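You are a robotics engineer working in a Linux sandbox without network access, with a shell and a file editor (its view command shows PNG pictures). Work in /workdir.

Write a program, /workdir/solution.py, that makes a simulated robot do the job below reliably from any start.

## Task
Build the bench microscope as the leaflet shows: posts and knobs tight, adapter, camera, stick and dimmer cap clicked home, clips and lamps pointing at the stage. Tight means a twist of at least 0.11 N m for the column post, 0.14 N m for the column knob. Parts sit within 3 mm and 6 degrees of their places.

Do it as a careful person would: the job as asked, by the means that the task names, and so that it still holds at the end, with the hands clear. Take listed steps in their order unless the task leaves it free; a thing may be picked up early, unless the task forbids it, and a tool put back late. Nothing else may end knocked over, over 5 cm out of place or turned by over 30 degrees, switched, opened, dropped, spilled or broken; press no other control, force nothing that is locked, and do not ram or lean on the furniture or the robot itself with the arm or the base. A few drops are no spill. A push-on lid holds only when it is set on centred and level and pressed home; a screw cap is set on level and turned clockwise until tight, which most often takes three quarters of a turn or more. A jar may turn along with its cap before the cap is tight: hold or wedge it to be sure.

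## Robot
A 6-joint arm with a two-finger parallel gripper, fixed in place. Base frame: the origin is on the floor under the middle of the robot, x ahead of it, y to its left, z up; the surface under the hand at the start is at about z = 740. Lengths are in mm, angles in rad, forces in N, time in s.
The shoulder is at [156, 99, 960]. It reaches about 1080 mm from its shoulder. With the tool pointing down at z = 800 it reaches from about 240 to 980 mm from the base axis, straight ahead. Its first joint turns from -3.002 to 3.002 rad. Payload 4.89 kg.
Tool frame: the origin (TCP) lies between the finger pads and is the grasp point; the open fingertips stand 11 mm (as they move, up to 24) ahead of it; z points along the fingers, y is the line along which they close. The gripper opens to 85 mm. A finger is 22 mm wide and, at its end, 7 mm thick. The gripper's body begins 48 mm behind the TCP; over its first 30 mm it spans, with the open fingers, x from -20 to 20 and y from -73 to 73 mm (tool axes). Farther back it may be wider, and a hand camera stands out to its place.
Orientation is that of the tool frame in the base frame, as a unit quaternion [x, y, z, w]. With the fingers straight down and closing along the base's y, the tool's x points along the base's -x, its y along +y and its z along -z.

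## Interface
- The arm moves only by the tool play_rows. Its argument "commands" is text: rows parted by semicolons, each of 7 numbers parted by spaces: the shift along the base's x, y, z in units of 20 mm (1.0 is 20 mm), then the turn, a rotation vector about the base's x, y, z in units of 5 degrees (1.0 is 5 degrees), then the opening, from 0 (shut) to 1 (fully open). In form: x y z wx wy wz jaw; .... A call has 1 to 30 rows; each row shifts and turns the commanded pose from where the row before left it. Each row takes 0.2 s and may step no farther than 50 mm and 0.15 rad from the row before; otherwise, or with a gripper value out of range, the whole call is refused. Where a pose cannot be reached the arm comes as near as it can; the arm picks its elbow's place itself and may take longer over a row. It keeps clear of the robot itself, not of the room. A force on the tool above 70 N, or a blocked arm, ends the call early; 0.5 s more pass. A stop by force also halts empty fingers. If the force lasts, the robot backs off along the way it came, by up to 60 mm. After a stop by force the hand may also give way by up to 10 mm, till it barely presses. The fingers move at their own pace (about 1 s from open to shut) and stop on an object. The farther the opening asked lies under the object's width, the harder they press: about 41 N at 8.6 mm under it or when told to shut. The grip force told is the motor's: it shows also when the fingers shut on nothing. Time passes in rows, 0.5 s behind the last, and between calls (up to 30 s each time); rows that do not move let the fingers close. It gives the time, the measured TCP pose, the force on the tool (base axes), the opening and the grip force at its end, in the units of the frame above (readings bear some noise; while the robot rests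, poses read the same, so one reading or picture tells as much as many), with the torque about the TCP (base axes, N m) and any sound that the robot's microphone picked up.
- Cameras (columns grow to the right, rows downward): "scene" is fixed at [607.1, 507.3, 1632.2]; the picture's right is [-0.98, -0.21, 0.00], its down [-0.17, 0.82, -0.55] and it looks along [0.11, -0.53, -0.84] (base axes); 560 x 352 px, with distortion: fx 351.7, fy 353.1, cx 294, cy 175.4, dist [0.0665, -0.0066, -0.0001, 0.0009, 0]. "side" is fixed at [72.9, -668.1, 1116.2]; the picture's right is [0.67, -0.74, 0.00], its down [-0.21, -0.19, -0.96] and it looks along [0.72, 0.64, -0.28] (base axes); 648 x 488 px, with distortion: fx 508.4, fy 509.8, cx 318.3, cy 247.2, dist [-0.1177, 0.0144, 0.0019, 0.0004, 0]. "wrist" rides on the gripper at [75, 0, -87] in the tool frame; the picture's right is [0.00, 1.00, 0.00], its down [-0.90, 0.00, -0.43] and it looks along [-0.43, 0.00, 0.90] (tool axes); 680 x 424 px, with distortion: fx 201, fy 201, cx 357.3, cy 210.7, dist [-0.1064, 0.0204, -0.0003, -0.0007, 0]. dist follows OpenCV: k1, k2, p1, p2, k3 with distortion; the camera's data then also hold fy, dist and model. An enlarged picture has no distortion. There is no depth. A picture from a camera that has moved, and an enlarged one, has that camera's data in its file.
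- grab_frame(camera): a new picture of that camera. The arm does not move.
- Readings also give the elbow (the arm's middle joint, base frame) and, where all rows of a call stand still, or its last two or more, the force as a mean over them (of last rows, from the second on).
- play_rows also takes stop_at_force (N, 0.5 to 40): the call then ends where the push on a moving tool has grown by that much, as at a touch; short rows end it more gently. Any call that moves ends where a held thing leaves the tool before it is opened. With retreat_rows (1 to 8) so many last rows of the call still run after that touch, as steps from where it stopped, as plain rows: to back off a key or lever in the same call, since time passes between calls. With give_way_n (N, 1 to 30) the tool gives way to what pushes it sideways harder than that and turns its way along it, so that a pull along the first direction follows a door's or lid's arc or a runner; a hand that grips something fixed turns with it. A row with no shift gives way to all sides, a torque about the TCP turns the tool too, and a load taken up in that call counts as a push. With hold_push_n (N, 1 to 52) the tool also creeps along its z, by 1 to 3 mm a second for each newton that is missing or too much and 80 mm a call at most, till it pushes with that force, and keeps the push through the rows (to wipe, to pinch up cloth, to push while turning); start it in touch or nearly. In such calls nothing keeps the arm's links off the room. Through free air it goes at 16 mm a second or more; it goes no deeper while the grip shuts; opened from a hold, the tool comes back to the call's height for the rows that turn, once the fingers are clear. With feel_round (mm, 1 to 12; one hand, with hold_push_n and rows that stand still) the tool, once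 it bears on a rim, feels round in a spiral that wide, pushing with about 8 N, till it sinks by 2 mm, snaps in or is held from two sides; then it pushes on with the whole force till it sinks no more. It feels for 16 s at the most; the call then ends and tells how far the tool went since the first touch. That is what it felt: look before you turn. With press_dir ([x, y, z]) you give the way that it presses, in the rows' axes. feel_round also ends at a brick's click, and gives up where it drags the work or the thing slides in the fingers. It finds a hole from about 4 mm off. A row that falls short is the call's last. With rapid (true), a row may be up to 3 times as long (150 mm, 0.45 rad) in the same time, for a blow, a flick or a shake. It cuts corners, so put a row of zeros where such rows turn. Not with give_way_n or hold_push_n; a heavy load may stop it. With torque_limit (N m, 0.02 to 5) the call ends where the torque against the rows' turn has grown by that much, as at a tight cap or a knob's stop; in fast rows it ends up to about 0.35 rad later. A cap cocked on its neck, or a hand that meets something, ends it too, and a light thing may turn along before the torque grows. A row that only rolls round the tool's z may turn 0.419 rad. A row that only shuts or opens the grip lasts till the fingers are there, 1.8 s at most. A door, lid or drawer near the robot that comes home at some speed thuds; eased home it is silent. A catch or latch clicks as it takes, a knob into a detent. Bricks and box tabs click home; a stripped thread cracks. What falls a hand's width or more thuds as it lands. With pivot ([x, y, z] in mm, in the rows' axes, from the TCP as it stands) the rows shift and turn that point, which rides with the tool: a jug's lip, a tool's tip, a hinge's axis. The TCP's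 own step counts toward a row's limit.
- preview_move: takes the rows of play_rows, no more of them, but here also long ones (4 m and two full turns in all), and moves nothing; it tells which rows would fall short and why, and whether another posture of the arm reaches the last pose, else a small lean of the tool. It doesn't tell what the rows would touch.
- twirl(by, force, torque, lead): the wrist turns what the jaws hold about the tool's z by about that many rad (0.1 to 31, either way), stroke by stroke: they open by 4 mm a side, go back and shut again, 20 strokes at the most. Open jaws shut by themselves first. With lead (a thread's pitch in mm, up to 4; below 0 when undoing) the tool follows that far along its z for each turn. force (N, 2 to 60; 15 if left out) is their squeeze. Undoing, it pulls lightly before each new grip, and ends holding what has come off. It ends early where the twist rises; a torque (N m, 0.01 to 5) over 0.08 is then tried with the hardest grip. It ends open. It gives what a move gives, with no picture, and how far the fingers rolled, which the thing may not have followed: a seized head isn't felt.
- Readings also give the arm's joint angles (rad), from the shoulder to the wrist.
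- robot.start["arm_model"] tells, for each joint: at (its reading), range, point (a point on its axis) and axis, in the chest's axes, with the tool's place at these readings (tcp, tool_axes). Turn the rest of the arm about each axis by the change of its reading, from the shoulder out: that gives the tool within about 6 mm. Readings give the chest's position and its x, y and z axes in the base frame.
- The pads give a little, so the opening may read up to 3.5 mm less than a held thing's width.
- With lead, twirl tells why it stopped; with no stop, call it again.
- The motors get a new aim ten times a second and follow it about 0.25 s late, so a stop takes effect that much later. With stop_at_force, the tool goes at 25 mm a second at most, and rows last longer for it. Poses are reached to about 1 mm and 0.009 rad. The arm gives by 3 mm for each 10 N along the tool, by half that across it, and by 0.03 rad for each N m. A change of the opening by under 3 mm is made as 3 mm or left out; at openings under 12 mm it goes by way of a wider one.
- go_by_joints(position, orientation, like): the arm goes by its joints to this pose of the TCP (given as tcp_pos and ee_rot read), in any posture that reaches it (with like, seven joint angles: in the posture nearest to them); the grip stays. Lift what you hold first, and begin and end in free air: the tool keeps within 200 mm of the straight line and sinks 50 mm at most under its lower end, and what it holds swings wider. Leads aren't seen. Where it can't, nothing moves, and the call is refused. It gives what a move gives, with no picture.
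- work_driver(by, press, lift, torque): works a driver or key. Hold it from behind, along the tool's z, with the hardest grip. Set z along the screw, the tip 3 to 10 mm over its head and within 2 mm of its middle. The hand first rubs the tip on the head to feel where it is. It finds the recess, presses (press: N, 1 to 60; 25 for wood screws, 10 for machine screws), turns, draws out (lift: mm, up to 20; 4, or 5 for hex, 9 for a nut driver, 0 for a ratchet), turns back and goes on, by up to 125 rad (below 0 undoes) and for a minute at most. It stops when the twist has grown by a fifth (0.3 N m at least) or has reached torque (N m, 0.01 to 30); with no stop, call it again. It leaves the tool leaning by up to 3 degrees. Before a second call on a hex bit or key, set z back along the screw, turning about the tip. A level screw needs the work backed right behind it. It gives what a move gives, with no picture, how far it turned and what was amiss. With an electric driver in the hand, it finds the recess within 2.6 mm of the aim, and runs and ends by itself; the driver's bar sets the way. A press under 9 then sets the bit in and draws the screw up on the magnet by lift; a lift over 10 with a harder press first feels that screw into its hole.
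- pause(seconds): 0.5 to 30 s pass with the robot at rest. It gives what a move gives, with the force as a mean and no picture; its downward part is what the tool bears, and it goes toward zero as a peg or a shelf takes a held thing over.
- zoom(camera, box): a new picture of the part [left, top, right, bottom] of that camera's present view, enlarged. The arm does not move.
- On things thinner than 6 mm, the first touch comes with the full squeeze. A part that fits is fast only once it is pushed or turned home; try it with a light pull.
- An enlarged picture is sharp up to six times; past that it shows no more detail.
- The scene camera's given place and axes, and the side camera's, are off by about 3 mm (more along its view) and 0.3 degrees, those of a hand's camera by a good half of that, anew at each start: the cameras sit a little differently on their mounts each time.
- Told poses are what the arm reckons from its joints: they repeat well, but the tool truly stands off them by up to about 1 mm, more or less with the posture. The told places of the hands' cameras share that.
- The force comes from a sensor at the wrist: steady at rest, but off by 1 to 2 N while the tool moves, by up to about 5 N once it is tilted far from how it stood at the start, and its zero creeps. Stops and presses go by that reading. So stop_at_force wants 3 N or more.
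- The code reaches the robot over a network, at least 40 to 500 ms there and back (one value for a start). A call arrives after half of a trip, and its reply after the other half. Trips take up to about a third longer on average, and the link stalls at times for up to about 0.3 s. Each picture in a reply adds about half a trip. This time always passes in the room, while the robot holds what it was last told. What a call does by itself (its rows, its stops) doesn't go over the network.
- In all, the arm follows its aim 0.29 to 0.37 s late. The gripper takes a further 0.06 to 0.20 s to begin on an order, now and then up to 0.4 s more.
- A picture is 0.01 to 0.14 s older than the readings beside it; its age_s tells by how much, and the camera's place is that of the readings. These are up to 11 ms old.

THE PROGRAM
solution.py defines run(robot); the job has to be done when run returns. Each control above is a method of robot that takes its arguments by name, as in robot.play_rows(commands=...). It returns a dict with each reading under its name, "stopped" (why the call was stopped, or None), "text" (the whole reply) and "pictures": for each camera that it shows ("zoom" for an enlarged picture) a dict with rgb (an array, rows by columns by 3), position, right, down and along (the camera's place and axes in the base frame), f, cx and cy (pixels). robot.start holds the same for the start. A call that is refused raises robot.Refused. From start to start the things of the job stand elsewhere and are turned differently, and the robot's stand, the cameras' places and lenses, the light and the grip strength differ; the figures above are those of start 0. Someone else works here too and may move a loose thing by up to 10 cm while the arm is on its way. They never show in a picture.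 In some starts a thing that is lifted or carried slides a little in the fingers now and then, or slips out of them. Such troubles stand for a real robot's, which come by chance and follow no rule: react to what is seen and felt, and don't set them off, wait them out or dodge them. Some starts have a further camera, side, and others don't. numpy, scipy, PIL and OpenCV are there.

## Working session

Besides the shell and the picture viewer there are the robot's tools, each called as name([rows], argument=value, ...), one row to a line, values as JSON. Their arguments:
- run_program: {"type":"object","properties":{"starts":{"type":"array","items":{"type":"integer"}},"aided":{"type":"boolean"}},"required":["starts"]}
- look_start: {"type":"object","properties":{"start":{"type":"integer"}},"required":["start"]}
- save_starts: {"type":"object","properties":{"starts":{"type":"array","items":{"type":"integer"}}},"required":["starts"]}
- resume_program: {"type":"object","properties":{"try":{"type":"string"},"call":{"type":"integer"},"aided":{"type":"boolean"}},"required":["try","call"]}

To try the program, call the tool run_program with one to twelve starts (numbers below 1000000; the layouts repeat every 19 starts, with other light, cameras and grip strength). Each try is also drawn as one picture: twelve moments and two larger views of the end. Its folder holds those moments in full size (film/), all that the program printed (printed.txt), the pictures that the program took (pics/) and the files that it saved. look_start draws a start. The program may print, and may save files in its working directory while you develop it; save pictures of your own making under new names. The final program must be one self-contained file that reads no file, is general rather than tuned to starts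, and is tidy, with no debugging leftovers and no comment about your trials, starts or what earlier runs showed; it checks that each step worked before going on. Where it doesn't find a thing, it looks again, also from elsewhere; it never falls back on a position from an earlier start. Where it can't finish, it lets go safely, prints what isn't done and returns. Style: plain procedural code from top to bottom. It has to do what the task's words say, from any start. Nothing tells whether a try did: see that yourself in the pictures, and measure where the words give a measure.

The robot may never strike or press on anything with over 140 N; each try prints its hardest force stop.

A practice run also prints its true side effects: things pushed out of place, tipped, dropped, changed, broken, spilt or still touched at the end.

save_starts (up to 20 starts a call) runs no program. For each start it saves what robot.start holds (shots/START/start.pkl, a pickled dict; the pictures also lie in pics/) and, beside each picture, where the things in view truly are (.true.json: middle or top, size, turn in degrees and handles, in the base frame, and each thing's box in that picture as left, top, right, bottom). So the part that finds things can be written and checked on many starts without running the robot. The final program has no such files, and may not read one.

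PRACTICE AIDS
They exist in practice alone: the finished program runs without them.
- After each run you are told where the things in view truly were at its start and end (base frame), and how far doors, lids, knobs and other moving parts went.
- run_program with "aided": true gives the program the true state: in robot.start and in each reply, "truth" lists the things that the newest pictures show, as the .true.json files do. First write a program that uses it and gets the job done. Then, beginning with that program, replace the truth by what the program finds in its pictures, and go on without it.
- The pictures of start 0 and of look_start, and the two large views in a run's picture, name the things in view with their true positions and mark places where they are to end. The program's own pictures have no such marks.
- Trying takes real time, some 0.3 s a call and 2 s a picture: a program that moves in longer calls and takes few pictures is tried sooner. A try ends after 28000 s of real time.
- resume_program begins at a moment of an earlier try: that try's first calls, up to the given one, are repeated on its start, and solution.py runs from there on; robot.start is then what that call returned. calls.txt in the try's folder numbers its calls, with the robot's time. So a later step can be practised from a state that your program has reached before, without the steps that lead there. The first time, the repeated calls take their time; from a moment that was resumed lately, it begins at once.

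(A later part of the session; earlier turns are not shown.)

```bash
cd /workdir/dev; cat 35_vision.py 36_search.py
```

```text
# ---------------------------------------------------------------- matching parts to pictures

SIDES = directions(140)
EDGE_SAMPLES, SKIN_SAMPLES = 40, 16
LOOSE, LEVEL = vec(10, 10, 10, 20, 20, 20), vec(10, 10, 10, 1, 1, 20)


def camera_pose(picture):
    u, _, vt = np.linalg.svd(np.stack([picture['right'], picture['down'], picture['along']], 1))
    return pose(picture['position'], u @ vt)


def view_of(job, picture):
    told = camera_pose(picture)
    return Record(told=told, pose=told @ job.mount_error, f=picture['f'], centre=vec(picture['cx'], picture['cy']),
                  image=cv2.GaussianBlur(picture['rgb'], (0, 0), 0.8), size=vec(*picture['rgb'].shape[1::-1]),
                  hand=Record(kind=Record(solids=gripper(round(job.width))[:7]), pose=job.tool), edges=None)


def project(view, points):
    """Pixel coordinates, and pixels per mm, of points in the base frame."""
    seen = apply(inverse(view.pose), points)
    scale = view.f / np.maximum(seen[..., 2], 5)
    return seen[..., :2] * scale[..., None] + view.centre, scale


def in_picture(view, pixels, border=0):
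    return np.all((pixels > border) & (pixels < view.size - 2 - border), -1)


def frames(view, points, radius):
    """Whether balls of a radius round the points reach into the picture."""
    pixels, scale = project(view, points)
    return in_picture(view, pixels, -radius * scale[..., None])


def colour_table(mat):
    """How well each of 32 x 32 x 32 colours fits each stuff, given the colour of the mat."""
    cube = np.stack(np.meshgrid(*[np.arange(4, 256, 8, dtype=np.float32)] * 3, indexing='ij'), -1).reshape(-1, 3)
    table = np.zeros((len(STUFFS), len(cube)), np.float32)
    for row, (tints, dim, bright) in zip(table, COLOURS.values()):
        for tint in tints:
            for light in np.geomspace(dim, bright, 16):
                expected = np.minimum(mat * tint * light, 252)
                tolerance = 0.025 + 0.1 * math.log(max(tint) / min(tint)) + 3 / (expected.mean() + 25)
                ratio = np.log((cube + 25) / (expected + 25).astype(np.float32))
                level = ratio.mean(1)
                misfit = np.sum((ratio - level[:, None]) ** 2, 1) / tolerance ** 2 + (level / 0.12) ** 2
                np.maximum(row, np.exp(-0.5 * misfit), out=row)
    table[STUFFS.index('any')] = 0.5
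    return np.minimum(1.3 * table, 1)


def find_edges(view):
    """Makes a view's half-size maps of colours and of the distances to sharp edges of each direction."""
    soft = np.log(view.image.astype(np.float32) + 25) * 1000
    dx, dy = cv2.Sobel(soft, cv2.CV_32F, 1, 0), cv2.Sobel(soft, cv2.CV_32F, 0, 1)
    edges = cv2.Canny(dx.astype(np.int16), dy.astype(np.int16), 110, 240, L2gradient=True)
    slope = np.sqrt(np.max(dx * dx + dy * dy, 2))
    edges[slope < 4.0 * cv2.medianBlur((slope / 4).clip(0, 255).astype(np.uint8), 11) + 80] = 0
    _, chain, stats, _ = cv2.connectedComponentsWithStats(edges)
    rows, cols = np.nonzero((edges > 0) & (stats[chain, cv2.CC_STAT_AREA] > 6))
    dx, dy = dx[rows, cols], dy[rows, cols]
    along = np.arctan2(dx, -dy)[np.arange(len(rows)), np.argmax(dx * dx + dy * dy, 1)] * 8 / math.pi
    small = (view.image[::2, ::2] >> 3).astype(np.uint16)
    view.colours = small[..., 0] << 10 | small[..., 1] << 5 | small[..., 2]
    view.edges = np.empty((8, *view.colours.shape), np.uint8)
    for k in range(8):
        blank = np.ones(view.colours.shape, np.uint8)
        alike = np.abs(wrapped(along - k, 8)) < 1
        blank[rows[alike] // 2, cols[alike] // 2] = 0
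        view.edges[k] = 4 * np.minimum(cv2.distanceTransform(blank, cv2.DIST_L2, 3), 63)


def prepare(view, things, under=()):
    """Maps what things cover in a view, and the distance to edges that neither they nor what lies under them account for."""
    if view.edges is None:
        find_edges(view)
    view.covered, known = np.zeros((2, *view.colours.shape), np.uint8)
    for thing in [view.hand, *things, *under]:
        for body in thing.kind.solids:
            pixels = project(view, apply(thing.pose, body.corners))[0].clip(-9000, 9000)
            hull = cv2.convexHull(np.round(pixels / 2).astype(np.int32))
            cv2.polylines(known, [hull], True, 1, 4)
            if thing not in under:
                cv2.fillConvexPoly(view.covered, hull, 1)
    view.covered[[0, -1]] = view.covered[:, [0, -1]] = 1
    view.nearest = cv2.distanceTransform((view.edges.min(0) > 0) | view.covered | known, cv2.DIST_L2, 3)


def cells(view, cols, rows):
    """Flat indices of pixels in the half-size maps; what lies outside lands on their covered rim."""
    height, width = view.colours.shape
    return (rows / 2).clip(0, height - 1).astype(np.int32) * width + (cols / 2).clip(0, width - 1).astype(np.int32)


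def sight(kind, side, stride):
    """Edge points, points a step along those edges and skin points, as seen from one side; and the skin's stuffs."""
    if (side, stride) not in kind.sights:
        eye = kind.middle + 250 * SIDES[side]
        edges = spread(outline(kind, eye, EDGE_SAMPLES), EDGE_SAMPLES // stride)
        skin = spread(facing(kind, eye, SKIN_SAMPLES), SKIN_SAMPLES // stride)
        points = np.vstack([edges[:, :3], edges[:, :3] + edges[:, 3:6], skin[:, :3]])
        kind.sights[side, stride] = np.vstack([points.T, np.ones(len(points))]).astype(np.float32), skin[:, 6].astype(int)
    return kind.sights[side, stride]


def rate(job, kind, poses, views, slack, stride=1):
    """How well the part fits the prepared views at each pose, from 0 to 1; slack is the misfit allowed."""
    total, weights, count = np.zeros(len(poses)), np.full(len(poses), 0.4), EDGE_SAMPLES // stride
    middles = apply(poses, kind.middle)
    for view in views:
        inside = np.flatnonzero(frames(view, middles, 0.5 * kind.radius))
        lens = np.array([[view.f, 0, view.centre[0]], [0, view.f, view.centre[1]], [0, 0, 1]]) @ inverse(view.pose)[:3]
        for index in np.array_split(inside, len(inside) // 2000 + 1) if len(inside) else []:
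            towards = np.einsum('ki,kij->kj', view.pose[:3, 3] - middles[index], poses[index, :3, :3])
            sides, which = np.unique(np.argmax(towards @ SIDES.T, 1), return_inverse=True)
            points, stuffs = (np.array(column)[which] for column in zip(*[sight(kind, side, stride) for side in sides]))
            cols, rows, depth = np.swapaxes((lens @ poses[index]).astype(np.float32) @ points, 0, 1)
            cols, rows = cols / np.maximum(depth, 5), rows / np.maximum(depth, 5)
            way = np.arctan2(rows[:, count:2 * count] - rows[:, :count], cols[:, count:2 * count] - cols[:, :count])
            edge, skin = cells(view, cols[:, :count], rows[:, :count]), cells(view, cols[:, 2 * count:], rows[:, 2 * count:])
            distance = view.edges.take(((way * (8 / math.pi) + 8.5).astype(np.int32) & 7) * view.colours.size + edge)
            misfit = distance / (2 * float(slack * view.f) / np.maximum(depth[:, :1], 5) + 2)
            free_edge, free_skin = view.covered.take(edge) == 0, view.covered.take(skin) == 0
            edge_fit = np.where(free_edge, np.exp(-0.5 * misfit ** 2), 0.3).mean(1)
            skin_fit = np.where(free_skin, job.colours[stuffs, view.colours.take(skin)], 0.6).mean(1)
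            total[index] += free_edge.mean(1) * edge_fit * (0.25 + 0.75 * skin_fit)
            weights[index] += free_edge.mean(1)
    return total / weights


def climb(job, kind, poses, views, steps, freedom=np.ones(6), axes=np.eye(3)):
    """Improves each pose by random trials of shrinking size; returns the poses, best first, and their ratings."""
    for step in steps:
        moves = job.random.normal(size=(len(poses), 36, 6)) * freedom * step * job.random.uniform(0.3, 1, (36, 1))
        moves[:, 0] = 0
        turns = Rotation.from_rotvec(moves[..., 3:].reshape(-1, 3) @ axes.T * (1.5 / kind.radius)).as_matrix()
        trials = nudged(poses[:, None], moves[..., :3] @ axes.T, turns.reshape(len(poses), 36, 3, 3), kind.middle)
        ratings = rate(job, kind, trials.reshape(-1, 4, 4), views, step).reshape(len(poses), 36)
        poses, ratings = trials[np.arange(len(poses)), ratings.argmax(1)], ratings.max(1)
    order = np.argsort(-ratings)
    return poses[order], ratings[order]


def nudged(poses, shift, rotation, about):
    """The poses shifted, and turned about a point of the part."""
    turned = rotation @ poses[..., :3, :3]
    return pose(apply(poses, about) + shift - turned @ about, turned)


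def nearest_edges(view, pixels, normals, reach):
    """Offsets, along the normals, to the best edges within reach (pixels), and how clear those are."""
    step = max(0.5, reach / 10)
    offsets = np.arange(-math.ceil(reach / step) - 2, math.ceil(reach / step) + 3) * step
    lines = pixels[:, None] + offsets[:, None] * normals[:, None]
    profile = sum(cv2.remap(view.image, (lines + side * normals[:, None, ::-1] * (1, -1)).astype(np.float32), None,
                            cv2.INTER_LINEAR).astype(np.float32) for side in (-1.5, 0, 1.5)) / 3
    slope = np.linalg.norm(profile[:, 2:] - profile[:, :-2], axis=2) / (profile.mean((1, 2))[:, None] + 30)
    before, here, after = slope[:, :-2], slope[:, 1:-1], slope[:, 2:]
    clear = np.where((here >= before) & (here > after), here ** 2 / (here ** 2 + (0.1 * step) ** 2), 0)
    best = np.arange(len(pixels)), np.argmax(clear * np.exp(-(offsets[2:-2] / reach) ** 2), 1)
    between = 0.5 * (before - after)[best] / np.minimum((before - 2 * here + after)[best], -1e-9)
    return offsets[2:-2][best[1]] + step * between.clip(-1, 1), clear[best]


def in_sight(view, points, others):
    """Which points show in the view, with neither the hand nor other things before them."""
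    shows = in_picture(view, project(view, points)[0], 4)
    for other in [view.hand, *others]:
        back = inverse(other.pose)
        shows[shows] = ~hidden(other.kind.solids, apply(back, points[shows]), apply(back, view.pose[:3, 3]),
                               0.8 if other is view.hand else -0.4)
    return shows


def refine(job, kind, start, views, others, reaches=(3, 2, 1.2, 0.8, 0.6), doubt=LOOSE, axes=np.eye(3), calibrate=False):
    """Fits the part's edges to those in the views, by least squares.

    doubt tells how far (mm, degrees) the pose may differ from the start along the axes. Each view may
    shift a little, as the arm's readings do. With calibrate the camera's seat on the hand is fitted too.
    """
    views = [view for view in views if frames(view, apply(start, kind.middle), 0.7 * kind.radius)]
    place, state = start, np.zeros(12 + 3 * len(views))
    prior = np.diag(np.r_[doubt[:3], np.radians(doubt[3:]), vec(4, 4, 6, 0.01, 0.01, 0.01) * (1 if calibrate else 1e-4),
                          np.full(3 * len(views), 0.35)] ** -2)
    prior[:3, :3], prior[3:6, 3:6] = axes @ prior[:3, :3] @ axes.T, axes @ prior[3:6, 3:6] @ axes.T
    others = [other for other in others if may_hide(other, kind, start, views)]
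    for number, reach in enumerate(reaches):
        if number % 2 == 0:
            samples = [outline(kind, apply(inverse(place), view.pose[:3, 3]), 130) for view in views]
            shown = [in_sight(view, apply(place, rows[:, :3]), others) for view, rows in zip(views, samples)]
        rows = []
        for k, view in enumerate(views):
            if shown[k].sum() > 5:
                slopes, misses, clear, sigma = edge_equations(view, kind, place, samples[k][shown[k]], reach,
                                                              state[6:12], state[12 + 3 * k:15 + 3 * k])
                block_row = np.zeros((len(misses), len(state)))
                block_row[:, :12], block_row[:, 12 + 3 * k:15 + 3 * k] = slopes, -slopes[:, :3]
                rows.append((block_row, misses, clear, sigma))
        if not rows:
            return Record(kind=kind, pose=start, edges=0.0, colour=0.0, quality=0.0, shown=0.0)
        slopes, misses, clear, sigma = (np.concatenate(column) for column in zip(*rows))
        change = np.zeros(len(state))
        for _ in range(4):
            weight = 0.15 * clear / sigma ** 2 / (1 + ((misses - slopes @ change) / (0.3 * reach + sigma)) ** 2) ** 2
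            change = np.linalg.solve(slopes.T @ (slopes * weight[:, None]) + prior, slopes.T @ (weight * misses) - prior @ state)
        state += change
        place = nudged(place, change[:3], Rotation.from_rotvec(change[3:6]).as_matrix(), kind.middle)
    edges = np.mean(clear * np.exp(-0.5 * ((misses - slopes @ change) / (1.3 * sigma)) ** 2))
    colour = colour_fit(job, kind, place, views, others)
    return Record(kind=kind, pose=place, edges=edges, colour=colour, quality=edges * (0.25 + 0.75 * colour),
                  shown=sum(s.mean() for s in shown if len(s)),
                  mount_change=pose(state[6:9], Rotation.from_rotvec(state[9:12]).as_matrix()))


def edge_equations(view, kind, place, samples, reach, mount_change, shift):
    """For edge samples: how their images move with part and camera, and how far off the edges are (mm)."""
    camera = shifted(view.pose @ pose(mount_change[:3], Rotation.from_rotvec(mount_change[3:]).as_matrix()), shift)
    points = apply(place, samples[:, :3])
    seen = apply(inverse(camera), points)
    way = samples[:, 3:6] @ place[:3, :3].T @ camera[:3, :3]
    flat, scale = seen[:, :2] / seen[:, 2:], view.f / seen[:, 2]
    normals = unit(way[:, :2] - flat * way[:, 2:])[:, ::-1] * (1, -1)
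    offsets, clear = nearest_edges(view, flat * view.f + view.centre, normals, max(2, reach * scale.mean()))
    across = np.column_stack([normals, -np.sum(normals * flat, 1)])
    outward = across @ camera[:3, :3].T
    slopes = np.hstack([outward, np.cross(points - apply(place, kind.middle), outward), -across, -np.cross(seen, across)])
    return slopes, offsets / scale, clear, 0.15 + 0.4 / scale


def may_hide(other, kind, place, views):
    """Whether another thing lies near enough to a line of sight on the part to hide some of it."""
    target, between = apply(place, kind.middle), apply(other.pose, other.kind.middle)
    ways = unit(np.reshape([view.pose[:3, 3] for view in views], (-1, 3)) - target)
    nearest = target + np.maximum(ways @ (between - target), 0)[:, None] * ways
    return np.any(np.linalg.norm(nearest - between, axis=1) < kind.radius + other.kind.radius)


def colour_fit(job, kind, place, views, others):
    fits = [np.zeros(1)]
    for view in views:
        skin = facing(kind, apply(inverse(place), view.pose[:3, 3]), 40, 0.25)
        skin = skin[in_sight(view, apply(place, skin[:, :3]), others) & (skin[:, 6] != STUFFS.index('any'))]
        cols, rows = np.round(project(view, apply(place, skin[:, :3]))[0]).astype(int).T
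        fits.append(job.colours[skin[:, 6].astype(int), (view.image[rows, cols] >> 3) @ np.array([1024, 32, 1])])
    return np.concatenate(fits).mean()


# ---------------------------------------------------------------- searching for parts

def ground(job, points):
    """The height of table, mat or base plate under each point."""
    height = np.full(points.shape[:-1], float(job.table))
    for slab in job.slabs:
        local = (points[..., :2] - slab.pose[:2, 3]) @ slab.pose[:2, :2]
        height[np.all(np.abs(local) < slab.kind.corners[:, :2].max(0), -1)] = slab.pose[2, 3]
    return height


def middle_of(thing):
    return apply(thing.pose, thing.kind.middle)


def grid(middle, half_x, half_y, spacing):
    xs, ys = np.meshgrid(np.arange(-half_x, half_x + 0.1, spacing), np.arange(-half_y, half_y + 0.1, spacing), indexing='ij')
    return np.stack([xs.ravel(), ys.ravel(), np.zeros(xs.size)], 1) + middle


def resting(kind, down, step=15):
    """The rotations of a part that lies with the given direction down."""
    period = kind.period if abs(down[2]) > 0.999 else 360
    return turn(Z, np.arange(0, max(period, 1), step)) @ rotation_onto(down, -Z)


def promise(job, key, points, views):
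    """How well the prepared views agree that a solid is at each point: its colour there, and an edge nearby."""
    total, count = np.zeros(len(points)), np.full(len(points), 0.5)
    left, reach = np.arange(len(points)), np.median(np.ptp(key.corners, axis=0)) / 2 + 2
    for view in views:
        pixels, scale = project(view, points[left])
        index = cells(view, *pixels.T)
        free = view.covered.ravel()[index] == 0
        edged = view.nearest.ravel()[index] < reach * scale / 2
        total[left] += free * edged * job.colours[STUFFS.index(key.stuff), view.colours.ravel()[index]]
        count[left] += free
        left = left[count[left] - 2 * total[left] < 2.5]
    return total / count


def distinct(kind, poses, apart, limit):
    """The first poses that differ from one another by some mm."""
    marks = kind.middle + kind.radius * np.array([Z, -Z, X] if kind.period == 360 else [Z, -Z])
    marks, kept = apply(poses, marks), []
    left = np.arange(len(poses))
    while len(left) and len(kept) < limit:
        kept.append(left[0])
        left = left[np.linalg.norm(marks[left] - marks[left[0]], axis=2).max(1) > apart]
    return poses[kept]


def first_guesses(job, kind, patch, views, effort):
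    """Poses at which a part would rest within a patch (middle, half sizes) and roughly match the views."""
    spacing = np.clip(kind.radius / 12, 2.5, 6)
    keys, guesses = grid(*patch, spacing), []
    levels = ground(job, keys)
    for down, perch in [(-Z, perch) for perch in kind.perches] + [(down, 0) for down in kind.rests[1:]]:
        rotations = resting(kind, down)
        keys[:, 2] = levels + perch + np.max((kind.corners - kind.key.middle) @ down)
        fit = promise(job, kind.key, keys, views)
        seeds = np.argsort(-fit)[:min(np.sum(fit > 0.5 - 0.05 * effort), 20000 * effort // len(rotations))]
        poses = pose(keys[seeds, None] - rotations @ kind.key.middle, rotations).reshape(-1, 4, 4)
        for stride, kept in ((4, 2000 * effort), (1, 600 * effort)):
            poses = poses[np.argsort(-rate(job, kind, poses, views, 1.2 * spacing, stride))[:kept]]
        poses = distinct(kind, poses, 0.4 * kind.radius, 4 + 4 * effort)
        if len(poses):
            guesses.extend(climb(job, kind, poses, views, (spacing, 2), vec(1, 1, 0.3, 0.1, 0.1, 1))[0])
    return guesses


def look_alikes(kind, place):
    """The poses that are easily mistaken for this one."""
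    turns = [turn(X, 180)] + [turn(Z, 90), turn(Y, 180)] * (kind.period > 0) + [turn(Z, 180)] * (kind.period == 360)
    return np.array([place @ pose(about - rotation @ about, rotation)
                     for rotation in turns for about in (kind.key.middle, kind.middle)])


def strewn_fits(job, kind, poses, views, others, reach=5, swing=14):
    """The best fits from starts that are strewn, by some mm and degrees, round the given poses."""
    moves = job.random.normal(size=(6000, 6))
    turns = Rotation.from_rotvec(moves[:, 3:] * swing, degrees=True).as_matrix()
    poses = nudged(job.random.choice(poses, len(moves)), moves[:, :3] * reach * (1, 1, 0.5), turns, kind.middle)
    poses = distinct(kind, poses[np.argsort(-rate(job, kind, poses, views, 3))[:300]], 0.15 * kind.radius, 16)
    poses = climb(job, kind, poses, views, (3, 2.5, 2, 1.5, 1))[0]
    return [refine(job, kind, place, views, others) for place in distinct(kind, poses, 3, 4)]


def search(job, kind, patch, views, others, hints=(), effort=1):
    """The best fit of a kind of part within a patch of the bench, or None."""
    under = job.slabs[:1] + [other for other in others if not other.kind.grips and kind.key.stuff not in ('cream', 'metal', 'grey')]
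    for view in views:
        prepare(view, [other for other in others if other not in under], under)
    fits = [refine(job, kind, hint, views, others, doubt=doubt) for hint in hints for doubt in (LOOSE, LEVEL)]
    guesses = [] if any(belief(job, fit, others) > 0.55 for fit in fits) else first_guesses(job, kind, patch, views, effort)
    if guesses:
        poses, ratings = climb(job, kind, np.array(guesses), views, (2.5, 2))
        poses, ratings = climb(job, kind, poses[:12 + 4 * effort], views, (2, 1.5, 1))
        fits += [refine(job, kind, place, views, others) for place in distinct(kind, poses[ratings > 0.7 * ratings[0]], 4, 6)]
    if job.step and kind is job.step.kind and np.all(np.abs(goal_of(job, job.step)[:2, 3] - patch[0][:2]) < patch[1:]):
        poses = goal_poses(job, job.step).poses
        home = poses[np.argmax(rate(job, kind, poses, views, 2))]
        fits += [refine(job, kind, home, views, others, doubt=doubt) for doubt in (LOOSE, LEVEL)]
        if max(belief(job, fit, others) for fit in fits) < 0.55:
            heights = np.outer(np.linspace(0, job.step.mouth + 2, 7), Z)
            fits += strewn_fits(job, kind, shifted(poses[:, None], heights).reshape(-1, 4, 4), views, others)
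    best = max(fits, key=lambda fit: belief(job, fit, others), default=None)
    if best is None or belief(job, best, others) == 0:
        return None
    poses, ratings = climb(job, kind, look_alikes(kind, best.pose), views, (1.5, 1))
    close = ratings > 0.75 * rate(job, kind, best.pose[None], views, 1)
    fits = [best] + [refine(job, kind, place, views, others) for place in poses[close][:4]]
    best = max(fits, key=lambda fit: belief(job, fit, others))
    best.belief = belief(job, best, others)
    return best


def belief(job, fit, others):
    """A fit's quality, lessened if little of it was seen, if it does not rest on anything or if it has misled before."""
    misled = sum(old.kind is fit.kind and np.linalg.norm(middle_of(old) - middle_of(fit)) < 10 for old in job.mirages)
    for step in job.steps:
        if step.kind is fit.kind and (step is job.step or step.done and step.part not in others):
            aside, up, tilt, _ = misfit(job, step, fit.pose)
            if aside < 12 and -4 < up < step.mouth + 6 and tilt < 40:
                return fit.quality * min(fit.shown / 0.5, 1) * (1 if engaged(job, step, fit.pose) else 0.8 * 0.85 ** misled)
    corners = apply(fit.pose, fit.kind.corners)
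    height = np.min(corners[:, 2] - ground(job, corners))
    if fit.shown < 0.7 or height < -9 or any(overlap(fit, other) for other in others):
        return 0
    footing = max(math.exp(-0.5 * ((height - perch) / 2.5) ** 2) for perch in fit.kind.perches)
    return fit.quality * (0.65 + 0.35 * footing) * fit.shown / (fit.shown + 0.25) * 0.7 ** misled


def overlap(a, b):
    if np.linalg.norm(middle_of(a) - middle_of(b)) > a.kind.radius + b.kind.radius:
        return False
    depth = depth_outside(b.kind.solids, apply(inverse(b.pose) @ a.pose, a.kind.skin[::5, :3]))
    return np.mean(depth < 0.5) > 0.3
```

```bash
cd /workdir/dev; cat 40_arm.py 45_room.py 50_move.py
```

```text
# ---------------------------------------------------------------- the arm

def read_arm(start):
    """Link lengths and joint ranges of the six-joint arm."""
    model = start['arm_model']
    points = np.array(model['point'])[[0, 1, 3, 4, 5, 6]] + start['chest position']
    tcp = np.array(model['tcp']) + start['chest position']
    across, along = np.array(model['axis'][1]), np.array(model['axis'][6])
    flat = np.eye(3) - np.outer(across, across)
    forward = -np.array(model['axis'][5])
    return Record(origin=vec(*points[0, :2], points[1, 2]), side=(points[4] - points[0]) @ across,
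                  upper=np.linalg.norm(flat @ (points[2] - points[1])),
                  fore=np.linalg.norm(flat @ (points[3] - points[2])),
                  wrist=(points[5] - points[4]) @ forward, hand=(tcp - points[4]) @ along,
                  ranges=np.array(model['range'])[[0, 1, 3, 4, 5, 6]])


def joints_for(arm, tools):
    """Joint angles for tool poses, elbow up, and whether they are comfortably within reach."""
    centre = tools[..., :3, 3] - arm.hand * tools[..., :3, 2] - arm.origin
    span = np.maximum(np.linalg.norm(centre[..., :2], axis=-1), arm.side + 1)
    pan = np.arctan2(centre[..., 1], centre[..., 0]) - np.arcsin(arm.side / span)
    rest = turn(Z, -np.degrees(pan)) @ tools[..., :3, :3] @ DOWN
    pitch = np.arctan2(rest[..., 0, 2], rest[..., 2, 2])
    swing = np.arcsin(np.clip(rest[..., 1, 2], -1, 1))
    roll = -np.arctan2(rest[..., 1, 0], rest[..., 1, 1])
    out = np.sqrt(span ** 2 - arm.side ** 2) - arm.wrist * np.cos(pitch)
    up = centre[..., 2] + arm.wrist * np.sin(pitch)
    elbow = np.arccos(np.clip((out ** 2 + up ** 2 - arm.upper ** 2 - arm.fore ** 2) / (2 * arm.upper * arm.fore), -1, 1))
    lift = np.arctan2(out, up) - np.arctan2(arm.fore * np.sin(elbow), arm.upper + arm.fore * np.cos(elbow))
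    joints = np.stack([pan, lift, elbow, lift + elbow - pitch, swing + math.pi / 2, roll], -1)
    in_range = np.all((joints > arm.ranges[:, 0] + 0.1) & (joints < arm.ranges[:, 1] - 0.1), -1)
    off_stand = (out * np.cos(pan) > 200) | ((out > 190) & (up > 0))
    return joints, in_range & off_stand & (elbow > 0.3) & (np.abs(swing) < 0.97) & (np.abs(pitch) < 1.3)


def arm_points(arm, joints):
    """Elbow, both wrist joints, the wrist's centre and the tool's pose."""
    pan, lift, elbow, bend, swing, roll = np.degrees(np.moveaxis(joints, -1, 0))
    plane = turn(Z, pan)
    wrist = plane @ turn(Y, lift + elbow - bend)
    rotation = wrist @ turn(X, 90 - swing) @ DOWN @ turn(Z, roll)
    a = arm.origin + arm.upper * (plane @ turn(Y, lift))[..., 2]
    b = a + arm.fore * (plane @ turn(Y, lift + elbow))[..., 2]
    c = b + arm.side * plane[..., 1]
    d = c + arm.wrist * wrist[..., 0]
    return a, b, c, d, pose(d + arm.hand * rotation[..., 2], rotation)


# ---------------------------------------------------------------- the room that the hand needs

# The hand always comes and goes straight down and up, so maps of heights (1 mm cells) tell where it fits.
MAP_HALF = vec(420, 620)
MARGINS, MARGIN_COSTS = (1, 3, 7, 14), vec(1.5, 0.6, 0.25)
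LINK_SKIN = 62 * directions(120)[60:]


def map_cells(job, points):
    cell = (points[..., :2] - job.map_middle + MAP_HALF).clip(0, 2 * MAP_HALF - 1).astype(int)
    return cell[..., 0] * int(2 * MAP_HALF[1]) + cell[..., 1]


def map_points(job, spacing):
    """The middles of the map's cells, if these were some mm wide."""
    points = grid(vec(*job.map_middle, 0), *(MAP_HALF - spacing / 2), spacing)
    return points.reshape(*(2 * MAP_HALF / spacing).astype(int), 3)


def heap(job, heights, points):
    np.maximum.at(heights.reshape(-1), map_cells(job, points), points[:, 2])


def room(job, but=None):
    """For each cell of the map, the height of what is within each margin of it; one thing may be left out."""
    things = [thing for thing in job.things if thing is not but]
    key = [thing.pose.tobytes() for thing in things]
    if job.room is None or job.room.key != key or job.room.floor is not job.floor:
        heights, layers = job.floor.copy(), []
        heap(job, heights, np.vstack([np.zeros((0, 3))] + [apply(thing.pose, thing.kind.points) for thing in things]))
        for margin in range(1, MARGINS[-1] + 1):
            heights = cv2.dilate(heights, cv2.getStructuringElement(cv2.MORPH_RECT if margin % 2 else cv2.MORPH_CROSS, (3, 3)))
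            if margin in MARGINS:
                layers.append(heights.ravel())
        job.room = Record(key=key, floor=job.floor, layers=np.stack(layers, 1))
    return job.room.layers


def clutter_heights(job, views):
    """Heights of all that is not a known part: ground, and what no view shows to be empty above it."""
    for view in views:
        prepare(view, job.things)
        view.covered = cv2.dilate(view.covered, np.ones((3, 3), np.uint8))
    bare = job.colours[[STUFFS.index('mat'), STUFFS.index('table')]].max(0) > 0.2
    columns = map_points(job, 4)
    rise = np.zeros(columns.shape[:2], np.float32)
    columns[..., 2] = ground(job, columns)
    growing = np.flatnonzero(np.ones(rise.shape))
    for level in range(4, 200, 4):
        points = columns.reshape(-1, 3)[growing] + level * Z
        empty, filled, framed = np.zeros((3, len(points)))
        for view in views:
            pixels = project(view, points)[0]
            index = cells(view, *pixels.T)
            free, plain = view.covered.take(index) == 0, bare[view.colours.take(index)]
            empty += free & plain
            filled += free & ~plain
            framed += in_picture(view, pixels)
        rise.ravel()[growing[((filled >= 2) | (framed < 2)) & (empty <= 0.2 * filled)]] = level + 2
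        growing = growing[rise.ravel()[growing] > level - 10]
    # No view tells the height of what is broad. Cloth and paper rise gently, and the floor does not rise at all.
    taken = cv2.morphologyEx((rise > 0).astype(np.uint8), cv2.MORPH_CLOSE, np.ones((4, 4)))
    broad = cv2.morphologyEx(taken, cv2.MORPH_OPEN, cv2.getStructuringElement(cv2.MORPH_ELLIPSE, (17, 17)))
    slope = 22 + 2.2 * cv2.distanceTransform(taken, cv2.DIST_L2, 3)
    rise = np.where(cv2.dilate(broad, np.ones((9, 9))) > 0, np.minimum(rise, np.minimum(slope, 70)), rise)
    from_mat = columns - job.slabs[0].pose[:3, 3]
    rise[from_mat[..., 0] < np.where(broad, -155, -193)] = 0
    # The leaflet stands behind the mat and leans back; its paper is too like the table to be told by colour.
    rise = np.maximum(rise, 1.3 * (from_mat[..., 0] - 226) * (from_mat[..., 1] > -215))
    return (ground(job, map_points(job, 1)) + np.kron(rise, np.ones((4, 4)))).astype(np.float32)


@functools.lru_cache(64)
def hand_points(width, sparse=False):
    """Points all over the hand at an opening; the farther from the fingertips, the more room they claim."""
    random, points = np.random.default_rng(0), []
    for body in gripper(width):
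        spacing, extra = (2, 0) if body.middle[2] > -22 else (4, 2) if body.middle[2] > -80 else (9, 6)
        rows = [body.corners] + [edge_samples(body, spacing * (4 if sparse else 1), random)[:, :3]]
        rows += [] if sparse else [skin_samples(body, 2 * spacing, random)[:, :3]]
        points.append(np.vstack(rows) + extra * unit(np.vstack(rows) - body.middle))
    return np.vstack(points)


def link_points(job, tools):
    """Points on the undersides of the forearm and the wrist joints."""
    elbow, *wrist = arm_points(job.arm, joints_for(job.arm, tools)[0])[:4]
    middles = np.stack([*wrist, 0.75 * wrist[0] + 0.25 * elbow, (wrist[1] + wrist[2]) / 2], -2)
    return (middles[..., None, :] + LINK_SKIN).reshape(*tools.shape[:-2], -1, 3)


def headroom(job, layers, points):
    """How far sets of points are above the map, at each margin."""
    return np.min(points[..., 2:] - layers[map_cells(job, points)], -2)


def crowding(job, layers, points):
    """What it costs that sets of points come near to things; infinite if they would touch."""
    gaps = headroom(job, layers, points)
    cost = 2 / np.maximum(gaps[..., 0], 0.8) + (gaps[..., 1:] < 0.8) @ MARGIN_COSTS
    return np.where(gaps[..., 0] > 0.8, cost, np.inf)


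def free_spots(job, layers, count, radius):
    """Places on mat or base plate that are far from everything and easy to reach: rows of x, y, z and a cost."""
    points = map_points(job, 4)
    points[..., 2] = ground(job, points)
    level = (np.abs(layers[map_cells(job, points), 1] - points[..., 2]) < 1) & (points[..., 2] > job.table)
    spare = 4 * cv2.distanceTransform(level.astype(np.uint8), cv2.DIST_L2, 3) - radius
    costs = 8 / np.maximum(spare + 6, 1) + np.maximum(-spare, 0) + np.abs(np.linalg.norm(points[..., :2], axis=-1) - 660) / 600
    costs[~level] = np.inf
    spots = []
    while len(spots) < count and (not spots or costs.min() < spots[0][3] + 2):
        spots.append(np.r_[points.reshape(-1, 3)[costs.argmin()], costs.min()])
        costs[np.linalg.norm(points - spots[-1][:3], axis=-1) < 45] = np.inf
    return np.array(spots) - (0, 0, 0, spots[0][3])


# ---------------------------------------------------------------- moving

TALLEST = 125


class Mishap(Exception):
    """A step did not go as planned."""


def note(job, reply):
    job.tool = pose(reply['tcp_pos'], Rotation.from_quat(reply['ee_rot']).as_matrix())
    job.width, job.force = reply['gripper_width'], np.array(reply['ft_force'], float)
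    job.clicked = job.clicked or 'snap' in str(reply.get('heard'))
    return reply['stopped']


def play(job, path, **options):
    """Runs through poses, one to a row; returns why it stopped, or None."""
    for first in range(0, len(path), 30):
        poses = np.array([job.aim, *path[first:first + 30]])
        turns = Rotation.from_matrix(poses[1:, :3, :3] @ np.swapaxes(poses[:-1, :3, :3], 1, 2)).as_rotvec()
        rows = np.column_stack([np.diff(poses[:, :3, 3], axis=0) / 20, np.degrees(turns) / 5, np.full(len(turns), job.jaw / 85)])
        stopped = note(job, job.robot.play_rows(commands='; '.join(' '.join(f'{v:.4f}' for v in row) for row in rows), **options))
        astray = np.linalg.norm(job.tool[:3, 3] - poses[-1, :3, 3]) > 8 and 'hold_push_n' not in options
        job.aim = job.tool if stopped or astray or 'hold_push_n' in options else poses[-1]
        if job.held and (job.width < 1.5 < job.held.pinch.width - 1 or 'left the tool' in str(stopped)):
            name, job.held, job.stale = job.held.kind.name, None, True
            raise Mishap(f'the {name} slipped out of the fingers')
        if stopped or astray:
            return stopped or 'the arm fell short'
    return None


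def line(start, end, step, turn_step=0.14):
    """Poses from start to end in even steps."""
    shift, spin = end[:3, 3] - start[:3, 3], Rotation.from_matrix(end[:3, :3] @ start[:3, :3].T).as_rotvec()
    count = max(1, math.ceil(max(np.linalg.norm(shift) / step, np.linalg.norm(spin) / turn_step)))
    share = np.arange(1, count + 1)[:, None] / count
    return pose(start[:3, 3] + share * shift, Rotation.from_rotvec(share * spin).as_matrix() @ start[:3, :3])


def route(job, start, end):
    """Poses along an easy swing of the joints, with a gentle start and stop."""
    first, last = joints_for(job.arm, np.array([start, end]))[0]
    for count in range(2, 120):
        pace = np.minimum(np.minimum(np.arange(1, count + 1), np.arange(count, 0, -1)), 3)
        share = np.r_[0, np.cumsum(pace)][:, None] / pace.sum()
        path = arm_points(job.arm, first + share * (last - first))[-1]
        path[:, :3, 3] += (1 - share) * (start[:3, 3] - path[0, :3, 3]) + share * (end[:3, 3] - path[-1, :3, 3])
        path[:, 2, 3] = start[2, 3] + share[:, 0] * (end[2, 3] - start[2, 3])
        turns = Rotation.from_matrix(path[1:, :3, :3] @ np.swapaxes(path[:-1, :3, :3], 1, 2)).magnitude()
        if turns.max() < 0.145 and np.linalg.norm(np.diff(path[:, :3, 3], axis=0), axis=1).max() < 48:
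            break
    return path


def lift_needed(job, tools, jaw, tallest=TALLEST):
    """How much higher the tool would have to be to pass over everything, and over the tallest part wherever it is."""
    points = [apply(tools, hand_points(round(job.width), True)), link_points(job, tools)]
    points.append(apply(tools @ job.held.grip, job.held.kind.points[::4]) - 3 * Z if job.held else apply(tools, hand_points(jaw, True)))
    points = np.concatenate(points, -2)
    return np.maximum(15 - headroom(job, room(job), points)[..., -1], job.table + tallest - points[..., 2].min(-1))


def raised(job, tool, level):
    """The pose lifted to a level, and drawn in as far as the arm's reach asks."""
    tool = shifted(tool, max(level - tool[2, 3], 0) * Z)
    tools = shifted(tool, -np.outer(np.arange(0, 120, 5), unit(tool[:3, 3] * (1, 1, 0))))
    return tools[np.argmax(joints_for(job.arm, tools)[1])]


def travel(job, target, jaw=85):
    """Goes to a pose: up as far as needed, across and down. An empty hand opens to jaw on the way."""
    path = route(job, job.aim, target)
    path = np.vstack([path[:1]] + [line(a, b, 14, 0.08) for a, b in zip(path, path[1:])])
    lift = lift_needed(job, path, jaw)
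    level = np.max((path[:, 2, 3] + lift)[lift > 3], initial=0)
    start, end = raised(job, job.aim, level), raised(job, target, level)
    if start[2, 3] > job.aim[2, 3] + 1:
        go(job, line(job.aim, start, 25))
    job.jaw = job.jaw if job.held else jaw
    down = [end] + [*line(end, target, 25)] * int(end[2, 3] > target[2, 3] + 1)
    go(job, [*route(job, job.aim, end)[1:], *down, target])


def go(job, path):
    stopped = play(job, path)
    if stopped:
        raise Mishap(stopped)


def hover(job, tool, jaw=85):
    """Goes to high over a pose."""
    travel(job, raised(job, tool, tool[2, 3] + max(lift_needed(job, tool, jaw), 30)), jaw)


def steer(job, tool, *heights):
    """Comes down over a pose by stages, each taking out the error that the last has left; tells whether the way was free."""
    for stage, height in enumerate(heights):
        job.aim = shifted(job.tool, (tool - job.tool)[:3, 3] * (1, 1, 0) * 0.4 * (stage > 0))
        if play(job, line(job.aim, shifted(tool, min(height, job.aim[2, 3] - tool[2, 3]) * Z), 4.5, 0.03), stop_at_force=4.5):
            return False
    return True


def come_down(job, tool, height):
    """Comes down from hovering, well in line before anything is near; tells whether the way was free."""
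    clear = max(lift_needed(job, tool, round(job.jaw), 0), height + 8)
    if np.linalg.norm(job.tool[:2, 3] - tool[:2, 3]) > 6:
        go(job, line(job.aim, shifted(tool, max(clear, lift_needed(job, tool, round(job.jaw))) * Z), 10, 0.06))
    return steer(job, tool, clear, clear - 8, *[height] * int(clear > height + 9))


def lower(job, tool, *stages):
    """Goes straight down until it touches; each stage is a height over the pose and the mm per row till there."""
    for height, pace in stages:
        drop = job.aim[2, 3] - tool[2, 3] - height
        if drop > 0.3 and play(job, line(job.aim, shifted(job.aim, -drop * Z), pace), stop_at_force=4.5):
            break
    return job.tool[2, 3] - tool[2, 3]


def set_jaw(job, opening):
    job.jaw = opening
    play(job, [job.aim])


def rise(job):
    """Goes straight up until the hand is clear of everything; lets go of what turns out to be held fast."""
    start = job.aim
    if job.held and all(play(job, shifted(start, np.outer([1, 2.5, 4, 5.5, 8, 12, 16], Z)), stop_at_force=force) for force in (8, 11)):
        play(job, [start])
        name = job.held.kind.name
        release(job, start @ job.held.grip, min(job.width + 10, 85))
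        raise Mishap(f'the {name} does not come free')
    go(job, line(job.aim, raised(job, job.aim, job.aim[2, 3] + max(lift_needed(job, job.aim, round(job.jaw)), 5)), 20))
```

```bash
cd /workdir/dev; cat 55_look.py
```

```text
# ---------------------------------------------------------------- looking

VIEW_WAYS = np.vstack([turn(Z, np.arange(0, 360, 45)) @ turn(Y, 32) @ Z, turn(Y, -5) @ Z])


def picture(job, target, times):
    """An enlarged view, from the wrist camera, of what is around a point."""
    lens, size = job.lens, vec(*job.lens['rgb'].shape[1::-1])
    matrix = np.array([[lens['f'], 0, lens['cx']], [0, lens['fy'], lens['cy']], [0, 0, 1]])
    seen = apply(inverse(job.tool @ job.mount), target[None])
    pixel = cv2.projectPoints(seen, np.zeros(3), np.zeros(3), matrix, np.array(lens['dist'], float))[0].ravel()
    half = size / 2 / times
    pixel = pixel.clip(half, size - half)
    box = [int(v) for v in (*(pixel - half), *(pixel + half))]
    return view_of(job, job.robot.zoom(camera='wrist', box=box)['pictures']['zoom'])


def picture_of(job, target, radius):
    distance = np.linalg.norm(apply(job.tool, job.mount[:3, 3]) - target)
    return picture(job, target, np.clip(distance / (radius + 12), 1.5, 5.5))


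def view_pose(job, target, way, distance, yaw=0):
    """A free pose, within reach, from which the camera sees the target from about the given way; or None."""
    for back in range(0, 300, 30):
        eyes = target + np.outer(distance + np.arange(0, 200, 20), way) - back * unit(target * (1, 1, 0))
        rays = (target - eyes) @ turn(Z, yaw)
        ahead = np.degrees(np.arctan2(rays[:, 0], -rays[:, 2]))
        for pitch in (ahead - ahead.clip(2, 12), ahead + 6):
            rotations = turn(Z, yaw) @ turn(Y, -pitch) @ DOWN
            tools = pose(eyes - rotations @ job.mount[:3, 3], rotations)
            tools = tools[joints_for(job.arm, tools)[1]]
            tools = tools[lift_needed(job, tools, 85) < 0] if len(tools) else tools
            if len(tools):
                return tools[0]
    return None


def close_views(job, thing, count):
    """Pictures of a thing from nearby, from different sides on which little is in the way."""
    target, marks = middle_of(thing), apply(thing.pose, spread(thing.kind.skin[:, :3], 40))
    near = [other for other in job.things if other is not thing and np.linalg.norm(middle_of(other) - target) < 200]
    tools = [view_pose(job, target, way, 165 + thing.kind.radius) for way in VIEW_WAYS]
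    tools = np.array([tool for tool in tools if tool is not None]).reshape(-1, 4, 4)
    eyes, merit, views = apply(tools, job.mount[:3, 3]), np.ones(len(tools)), []
    for k, eye in enumerate(eyes):
        covered = [hidden(other.kind.solids, apply(inverse(other.pose), marks), apply(inverse(other.pose), eye)) for other in near]
        breadth = np.maximum(frontality(thing.kind, apply(inverse(thing.pose), eye)), 0).mean()
        merit[k] = (1.2 - np.mean(np.any(covered, 0))) * math.sqrt(breadth) * 600 / (100 + np.linalg.norm(eye - target))
    for _ in range(min(count, len(tools))):
        k = np.argmax(merit - np.linalg.norm(tools[:, :3, 3] - job.tool[:3, 3], axis=1) / 2000 + job.random.uniform(0, 0.05, len(merit)))
        travel(job, tools[k])
        views.append(picture_of(job, target, 1.15 * thing.kind.radius))
        merit = merit * np.minimum(angle_between(eyes - target, eyes[k] - target) / 42, 1)
    return views


def guess_mat_colour(view):
    """The colour that is common in a picture, along with the table's colour as it goes with it."""
    pixels = np.log(view.image[::6, ::6].reshape(-1, 3) + 1.0)
    trials = spread(pixels[pixels.min(1) > 4], 300)
    counts = []
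    for wanted in (trials, np.minimum(trials + np.log(1.38 * vec(*COLOURS['table'][0][0])), math.log(256))):
        miss = pixels - wanted[:, None]
        counts.append(np.sum((np.ptp(miss, axis=2) < 0.07) & (np.abs(miss.mean(2)) < 0.15), 1))
    return np.exp(trials[np.argmax(np.minimum(*counts))])


def find_base(job):
    """Looks over the bench from high up, from one place after another, for the base plate."""
    for x, y in ((680, -40), (680, 220), (680, -300), (520, -40), (820, -40)):
        target = vec(x, y, job.table)
        tool = view_pose(job, target, turn(Y, -10) @ Z, 460)
        if tool is None:
            continue
        travel(job, tool)
        view = picture(job, target, 1.4)
        job.colours = colour_table(guess_mat_colour(view))
        base = search(job, job.kinds['base'], (target, 200, 260), [view], [])
        if base and base.belief > 0.25:
            base.pose = pose(middle_of(base) * (1, 1, 0) + (job.table + BASE_OVER_TABLE) * Z, turn(Z, heading(base.pose[:3, 0])))
            return base
    raise Mishap('the base plate is nowhere to be seen')


def calibrate(job, views):
    """Fits the base plate, whichever way round it is, and the camera's seat on the hand together."""
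    fits = [refine(job, job.base.kind, job.base.pose @ pose(rotation=turn(Z, yaw)), views, [], (8, 6, 4, 3, 2, 1.2, 0.8, 0.6),
                   calibrate=True) for yaw in (0, 90, 180, 270)]
    fit = max(fits, key=lambda fit: fit.edges)
    if fit.edges < 0.5:
        raise Mishap('the base plate is not seen clearly')
    job.mount_error = job.mount_error @ fit.mount_change
    for view in views:
        view.pose = view.told @ job.mount_error
    job.base.pose = pose(fit.pose[:3, 3], turn(Z, heading(fit.pose[:3, 0])))
    job.table = job.base.pose[2, 3] - BASE_OVER_TABLE


def sweep(job):
    """Pictures of the whole bench, row by row."""
    views, offset = [], job.random.uniform(-30, 30, 3) * bool(job.views)
    for row, x in enumerate((-170, -80, 10, 100, 190)):
        for y in np.arange(-380 + 45 * (row % 2), 440, 180)[::(-1) ** row]:
            target = apply(job.base.pose, vec(x, y, -BASE_OVER_MAT) + offset)
            tool = view_pose(job, target, turn(Y, -8) @ Z, 315)
            if tool is not None:
                travel(job, tool)
                views.append(picture(job, target, 2.2))
    return views


def learn_bench(job):
    """Finds the base plate and the mat, and learns the camera's seat and the colours."""
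    job.base = find_base(job)
    views = []
    for yaw, lean in ((-100, 15), (0, 38), (0, -12), (100, 15)):
        tool = view_pose(job, job.base.pose[:3, 3], turn(Z, yaw) @ turn(Y, -lean) @ Z, 250, yaw)
        if tool is not None:
            travel(job, tool)
            views.append(picture(job, job.base.pose[:3, 3], 2))
    calibrate(job, views)
    job.views = sweep(job)
    calibrate(job, views + job.views)
    job.map_middle, job.things = job.base.pose[:2, 3], [job.base]
    around = apply(job.base.pose, grid(-BASE_OVER_MAT * Z, 130, 300, 8))
    pixels = [view.image[tuple(project(view, around[in_sight(view, around, job.things)])[0].astype(int).T[::-1])] for view in job.views]
    job.colours = colour_table(np.median(np.vstack(pixels), 0))
    mat, flat = job.kinds['mat'], vec(20, 20, 0.01, 0.01, 0.01, 3)
    starts = job.base.pose @ pose(grid(-BASE_OVER_MAT * Z, 30, 30, 30))
    fits = [refine(job, mat, start, job.views, job.things, (20, 12, 8, 4, 2, 1), flat) for start in starts]
    job.slabs = [max(fits, key=lambda fit: fit.edges), job.base]
    beside = shifted(job.slabs[0].pose, (BASE_OVER_MAT - BASE_OVER_TABLE) * Z)
    job.kit = refine(job, job.kinds['cleaning kit'], beside, job.views, [], (8, 5, 3, 2), vec(8, 8, 0.01, 0.01, 0.01, 1))


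def take_stock(job, first=None):
    """Finds all that lies loose in the sweep's pictures, beginning with one kind, and maps the rest.

    What is missing or doubtful after a first round is sought again, harder, with the other things known.
    """
    before, fixed = job.things, [job.base, job.kit] + [step.part for step in job.steps if step.done]
    job.things, patch = list(fixed), (job.base.pose[:3, 3] + 45 * X, 235, 460)
    for effort in (1, 4):
        for kind in sorted(list(job.kinds.values())[3:], key=lambda kind: kind is not first):
            hints = [thing.pose for thing in before if thing.kind is kind]
            job.things = [thing for thing in job.things if thing in fixed or thing.kind is not kind or thing.belief > 0.5]
            for _ in range(kind.count - len(things_of(job, kind.name))):
                fit = search(job, kind, patch, job.views, job.things, hints, effort)
                if fit is None or fit.belief < (0.2 if kind.grips else 0.35):
                    break
                job.things.append(fit)
                if kind.name == 'stage plate' and abs(middle_of(fit)[2] - job.slabs[0].pose[2, 3] - 12) < 3:
                    under = pose(middle_of(fit) - 12 * Z, turn(Z, heading(fit.pose[:3, 0])))
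                    job.things.append(Record(kind=job.kinds['stand'], pose=under, belief=1))
        before = job.things
    if job.holders is None:
        job.holders = np.vstack([np.zeros((0, 3))] + [holder_points(job, thing) for thing in job.things
                                                      if thing.kind.holder and abs(thing.pose[2, 2]) > 0.995])
    job.floor = clutter_heights(job, job.views)
    heap(job, job.floor, job.holders)


def holder_points(job, thing):
    foot = pose((*middle_of(thing)[:2], job.slabs[0].pose[2, 3]), turn(Z, heading(thing.pose[:3, 0])))
    return apply(foot, thing.kind.holder.points)


def follow_base(job):
    """If the sweep's pictures show that the base plate has been moved, moves all that is built on it along."""
    built, old = [job.base] + [step.part for step in job.steps if step.done], job.base.pose
    stays = refine(job, job.base.kind, old, job.views, built[1:], (1, 0.8), vec(0.5, 0.5, 0.01, 0.01, 0.01, 0.3))
    if stays.edges > 0.45:
        return
    whole = kind_of([solid(body.stuff, apply(inverse(old) @ thing.pose, body.corners)) for thing in built for body in thing.kind.solids], 0)
    for view in job.views:
        prepare(view, [])
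    poses = pose(grid(old[:3, 3], 150, 150, 10)[:, None], turn(Z, np.arange(0, 360, 8))).reshape(-1, 4, 4)
    poses = distinct(whole, poses[np.argsort(-rate(job, whole, poses, job.views, 8))[:3000]], 25, 40)
    poses = climb(job, whole, poses, job.views, (6, 4, 3, 2, 1.5), vec(1, 1, 0, 0, 0, 1))[0][:4]
    fit = max((refine(job, job.base.kind, place, job.views, [], (4, 3, 2, 1.2, 0.8), vec(10, 10, 0.01, 0.01, 0.01, 10))
               for place in poses), key=lambda fit: fit.edges)
    if fit.edges > stays.edges + 0.1:
        for thing in built:
            thing.pose = fit.pose @ inverse(old) @ thing.pose


def survey(job, first):
    job.views, job.stale = sweep(job), False
    follow_base(job)
    take_stock(job, first)


def things_of(job, name):
    return [thing for thing in job.things if thing.kind.name == name]


def others_than(job, thing):
    return [other for other in job.things if other is not thing]


def squared_up(job, fit, views, others):
    """The fit of a part that seems to stand upright, made exactly so if the views agree."""
    if fit.kind.reversible and fit.pose[2, 2] < -0.5:
        fit.pose = fit.pose @ pose(2 * fit.kind.middle, turn(X, 180))
    if angle_between(fit.pose[:3, 2], Z) > 4:
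        return fit.pose
    place = nudged(fit.pose, 0, rotation_onto(fit.pose[:3, 2], Z), fit.kind.key.middle)
    upright = refine(job, fit.kind, place, views, others, (1.5, 1, 0.7, 0.5), vec(1, 1, 1, 0.01, 0.01, 2))
    return upright.pose if upright.edges > 0.9 * fit.edges else fit.pose


def inspect(job, thing, count=3):
    """Looks closely at a part and corrects its pose; tells whether it is there."""
    others = others_than(job, thing)
    for count in (count, 3):
        views = close_views(job, thing, count)
        fit = search(job, thing.kind, (apply(thing.pose, thing.kind.key.middle), 25, 25), views, others, [thing.pose])
        if fit is None or fit.belief < 0.22:
            return False
        moved = np.linalg.norm(middle_of(fit) - middle_of(thing))
        thing.pose, thing.belief = squared_up(job, fit, views, others), fit.belief
        if moved < 12 and fit.belief > 0.38:
            break
    return fit.belief > 0.3


def locate(job, step, wanted):
    """A part for the step, freshly seen: one that has fallen on the base plate, else the wanted one if it gave no trouble."""
    def preference(thing):
        trouble = sum(np.linalg.norm(failed[:3, 3] - middle_of(thing)) < thing.kind.radius + 20 for failed in job.failures)
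        on_base = ground(job, middle_of(thing)[None])[0] > job.base.pose[2, 3] - 1
        return engaged(job, step, thing.pose), 4 * on_base - trouble, thing is wanted, thing.belief

    for _ in range(4):
        if job.stale:
            survey(job, step.kind)
        used = [other.part for other in job.steps if other.done]
        loose = [thing for thing in job.things if thing.kind is step.kind and thing not in used]
        if loose:
            thing = max(loose, key=preference)
            if inspect(job, thing, 2 if engaged(job, step, thing.pose) else 3):
                return thing
            job.mirages.append(thing)
        job.stale = True
    return None
```

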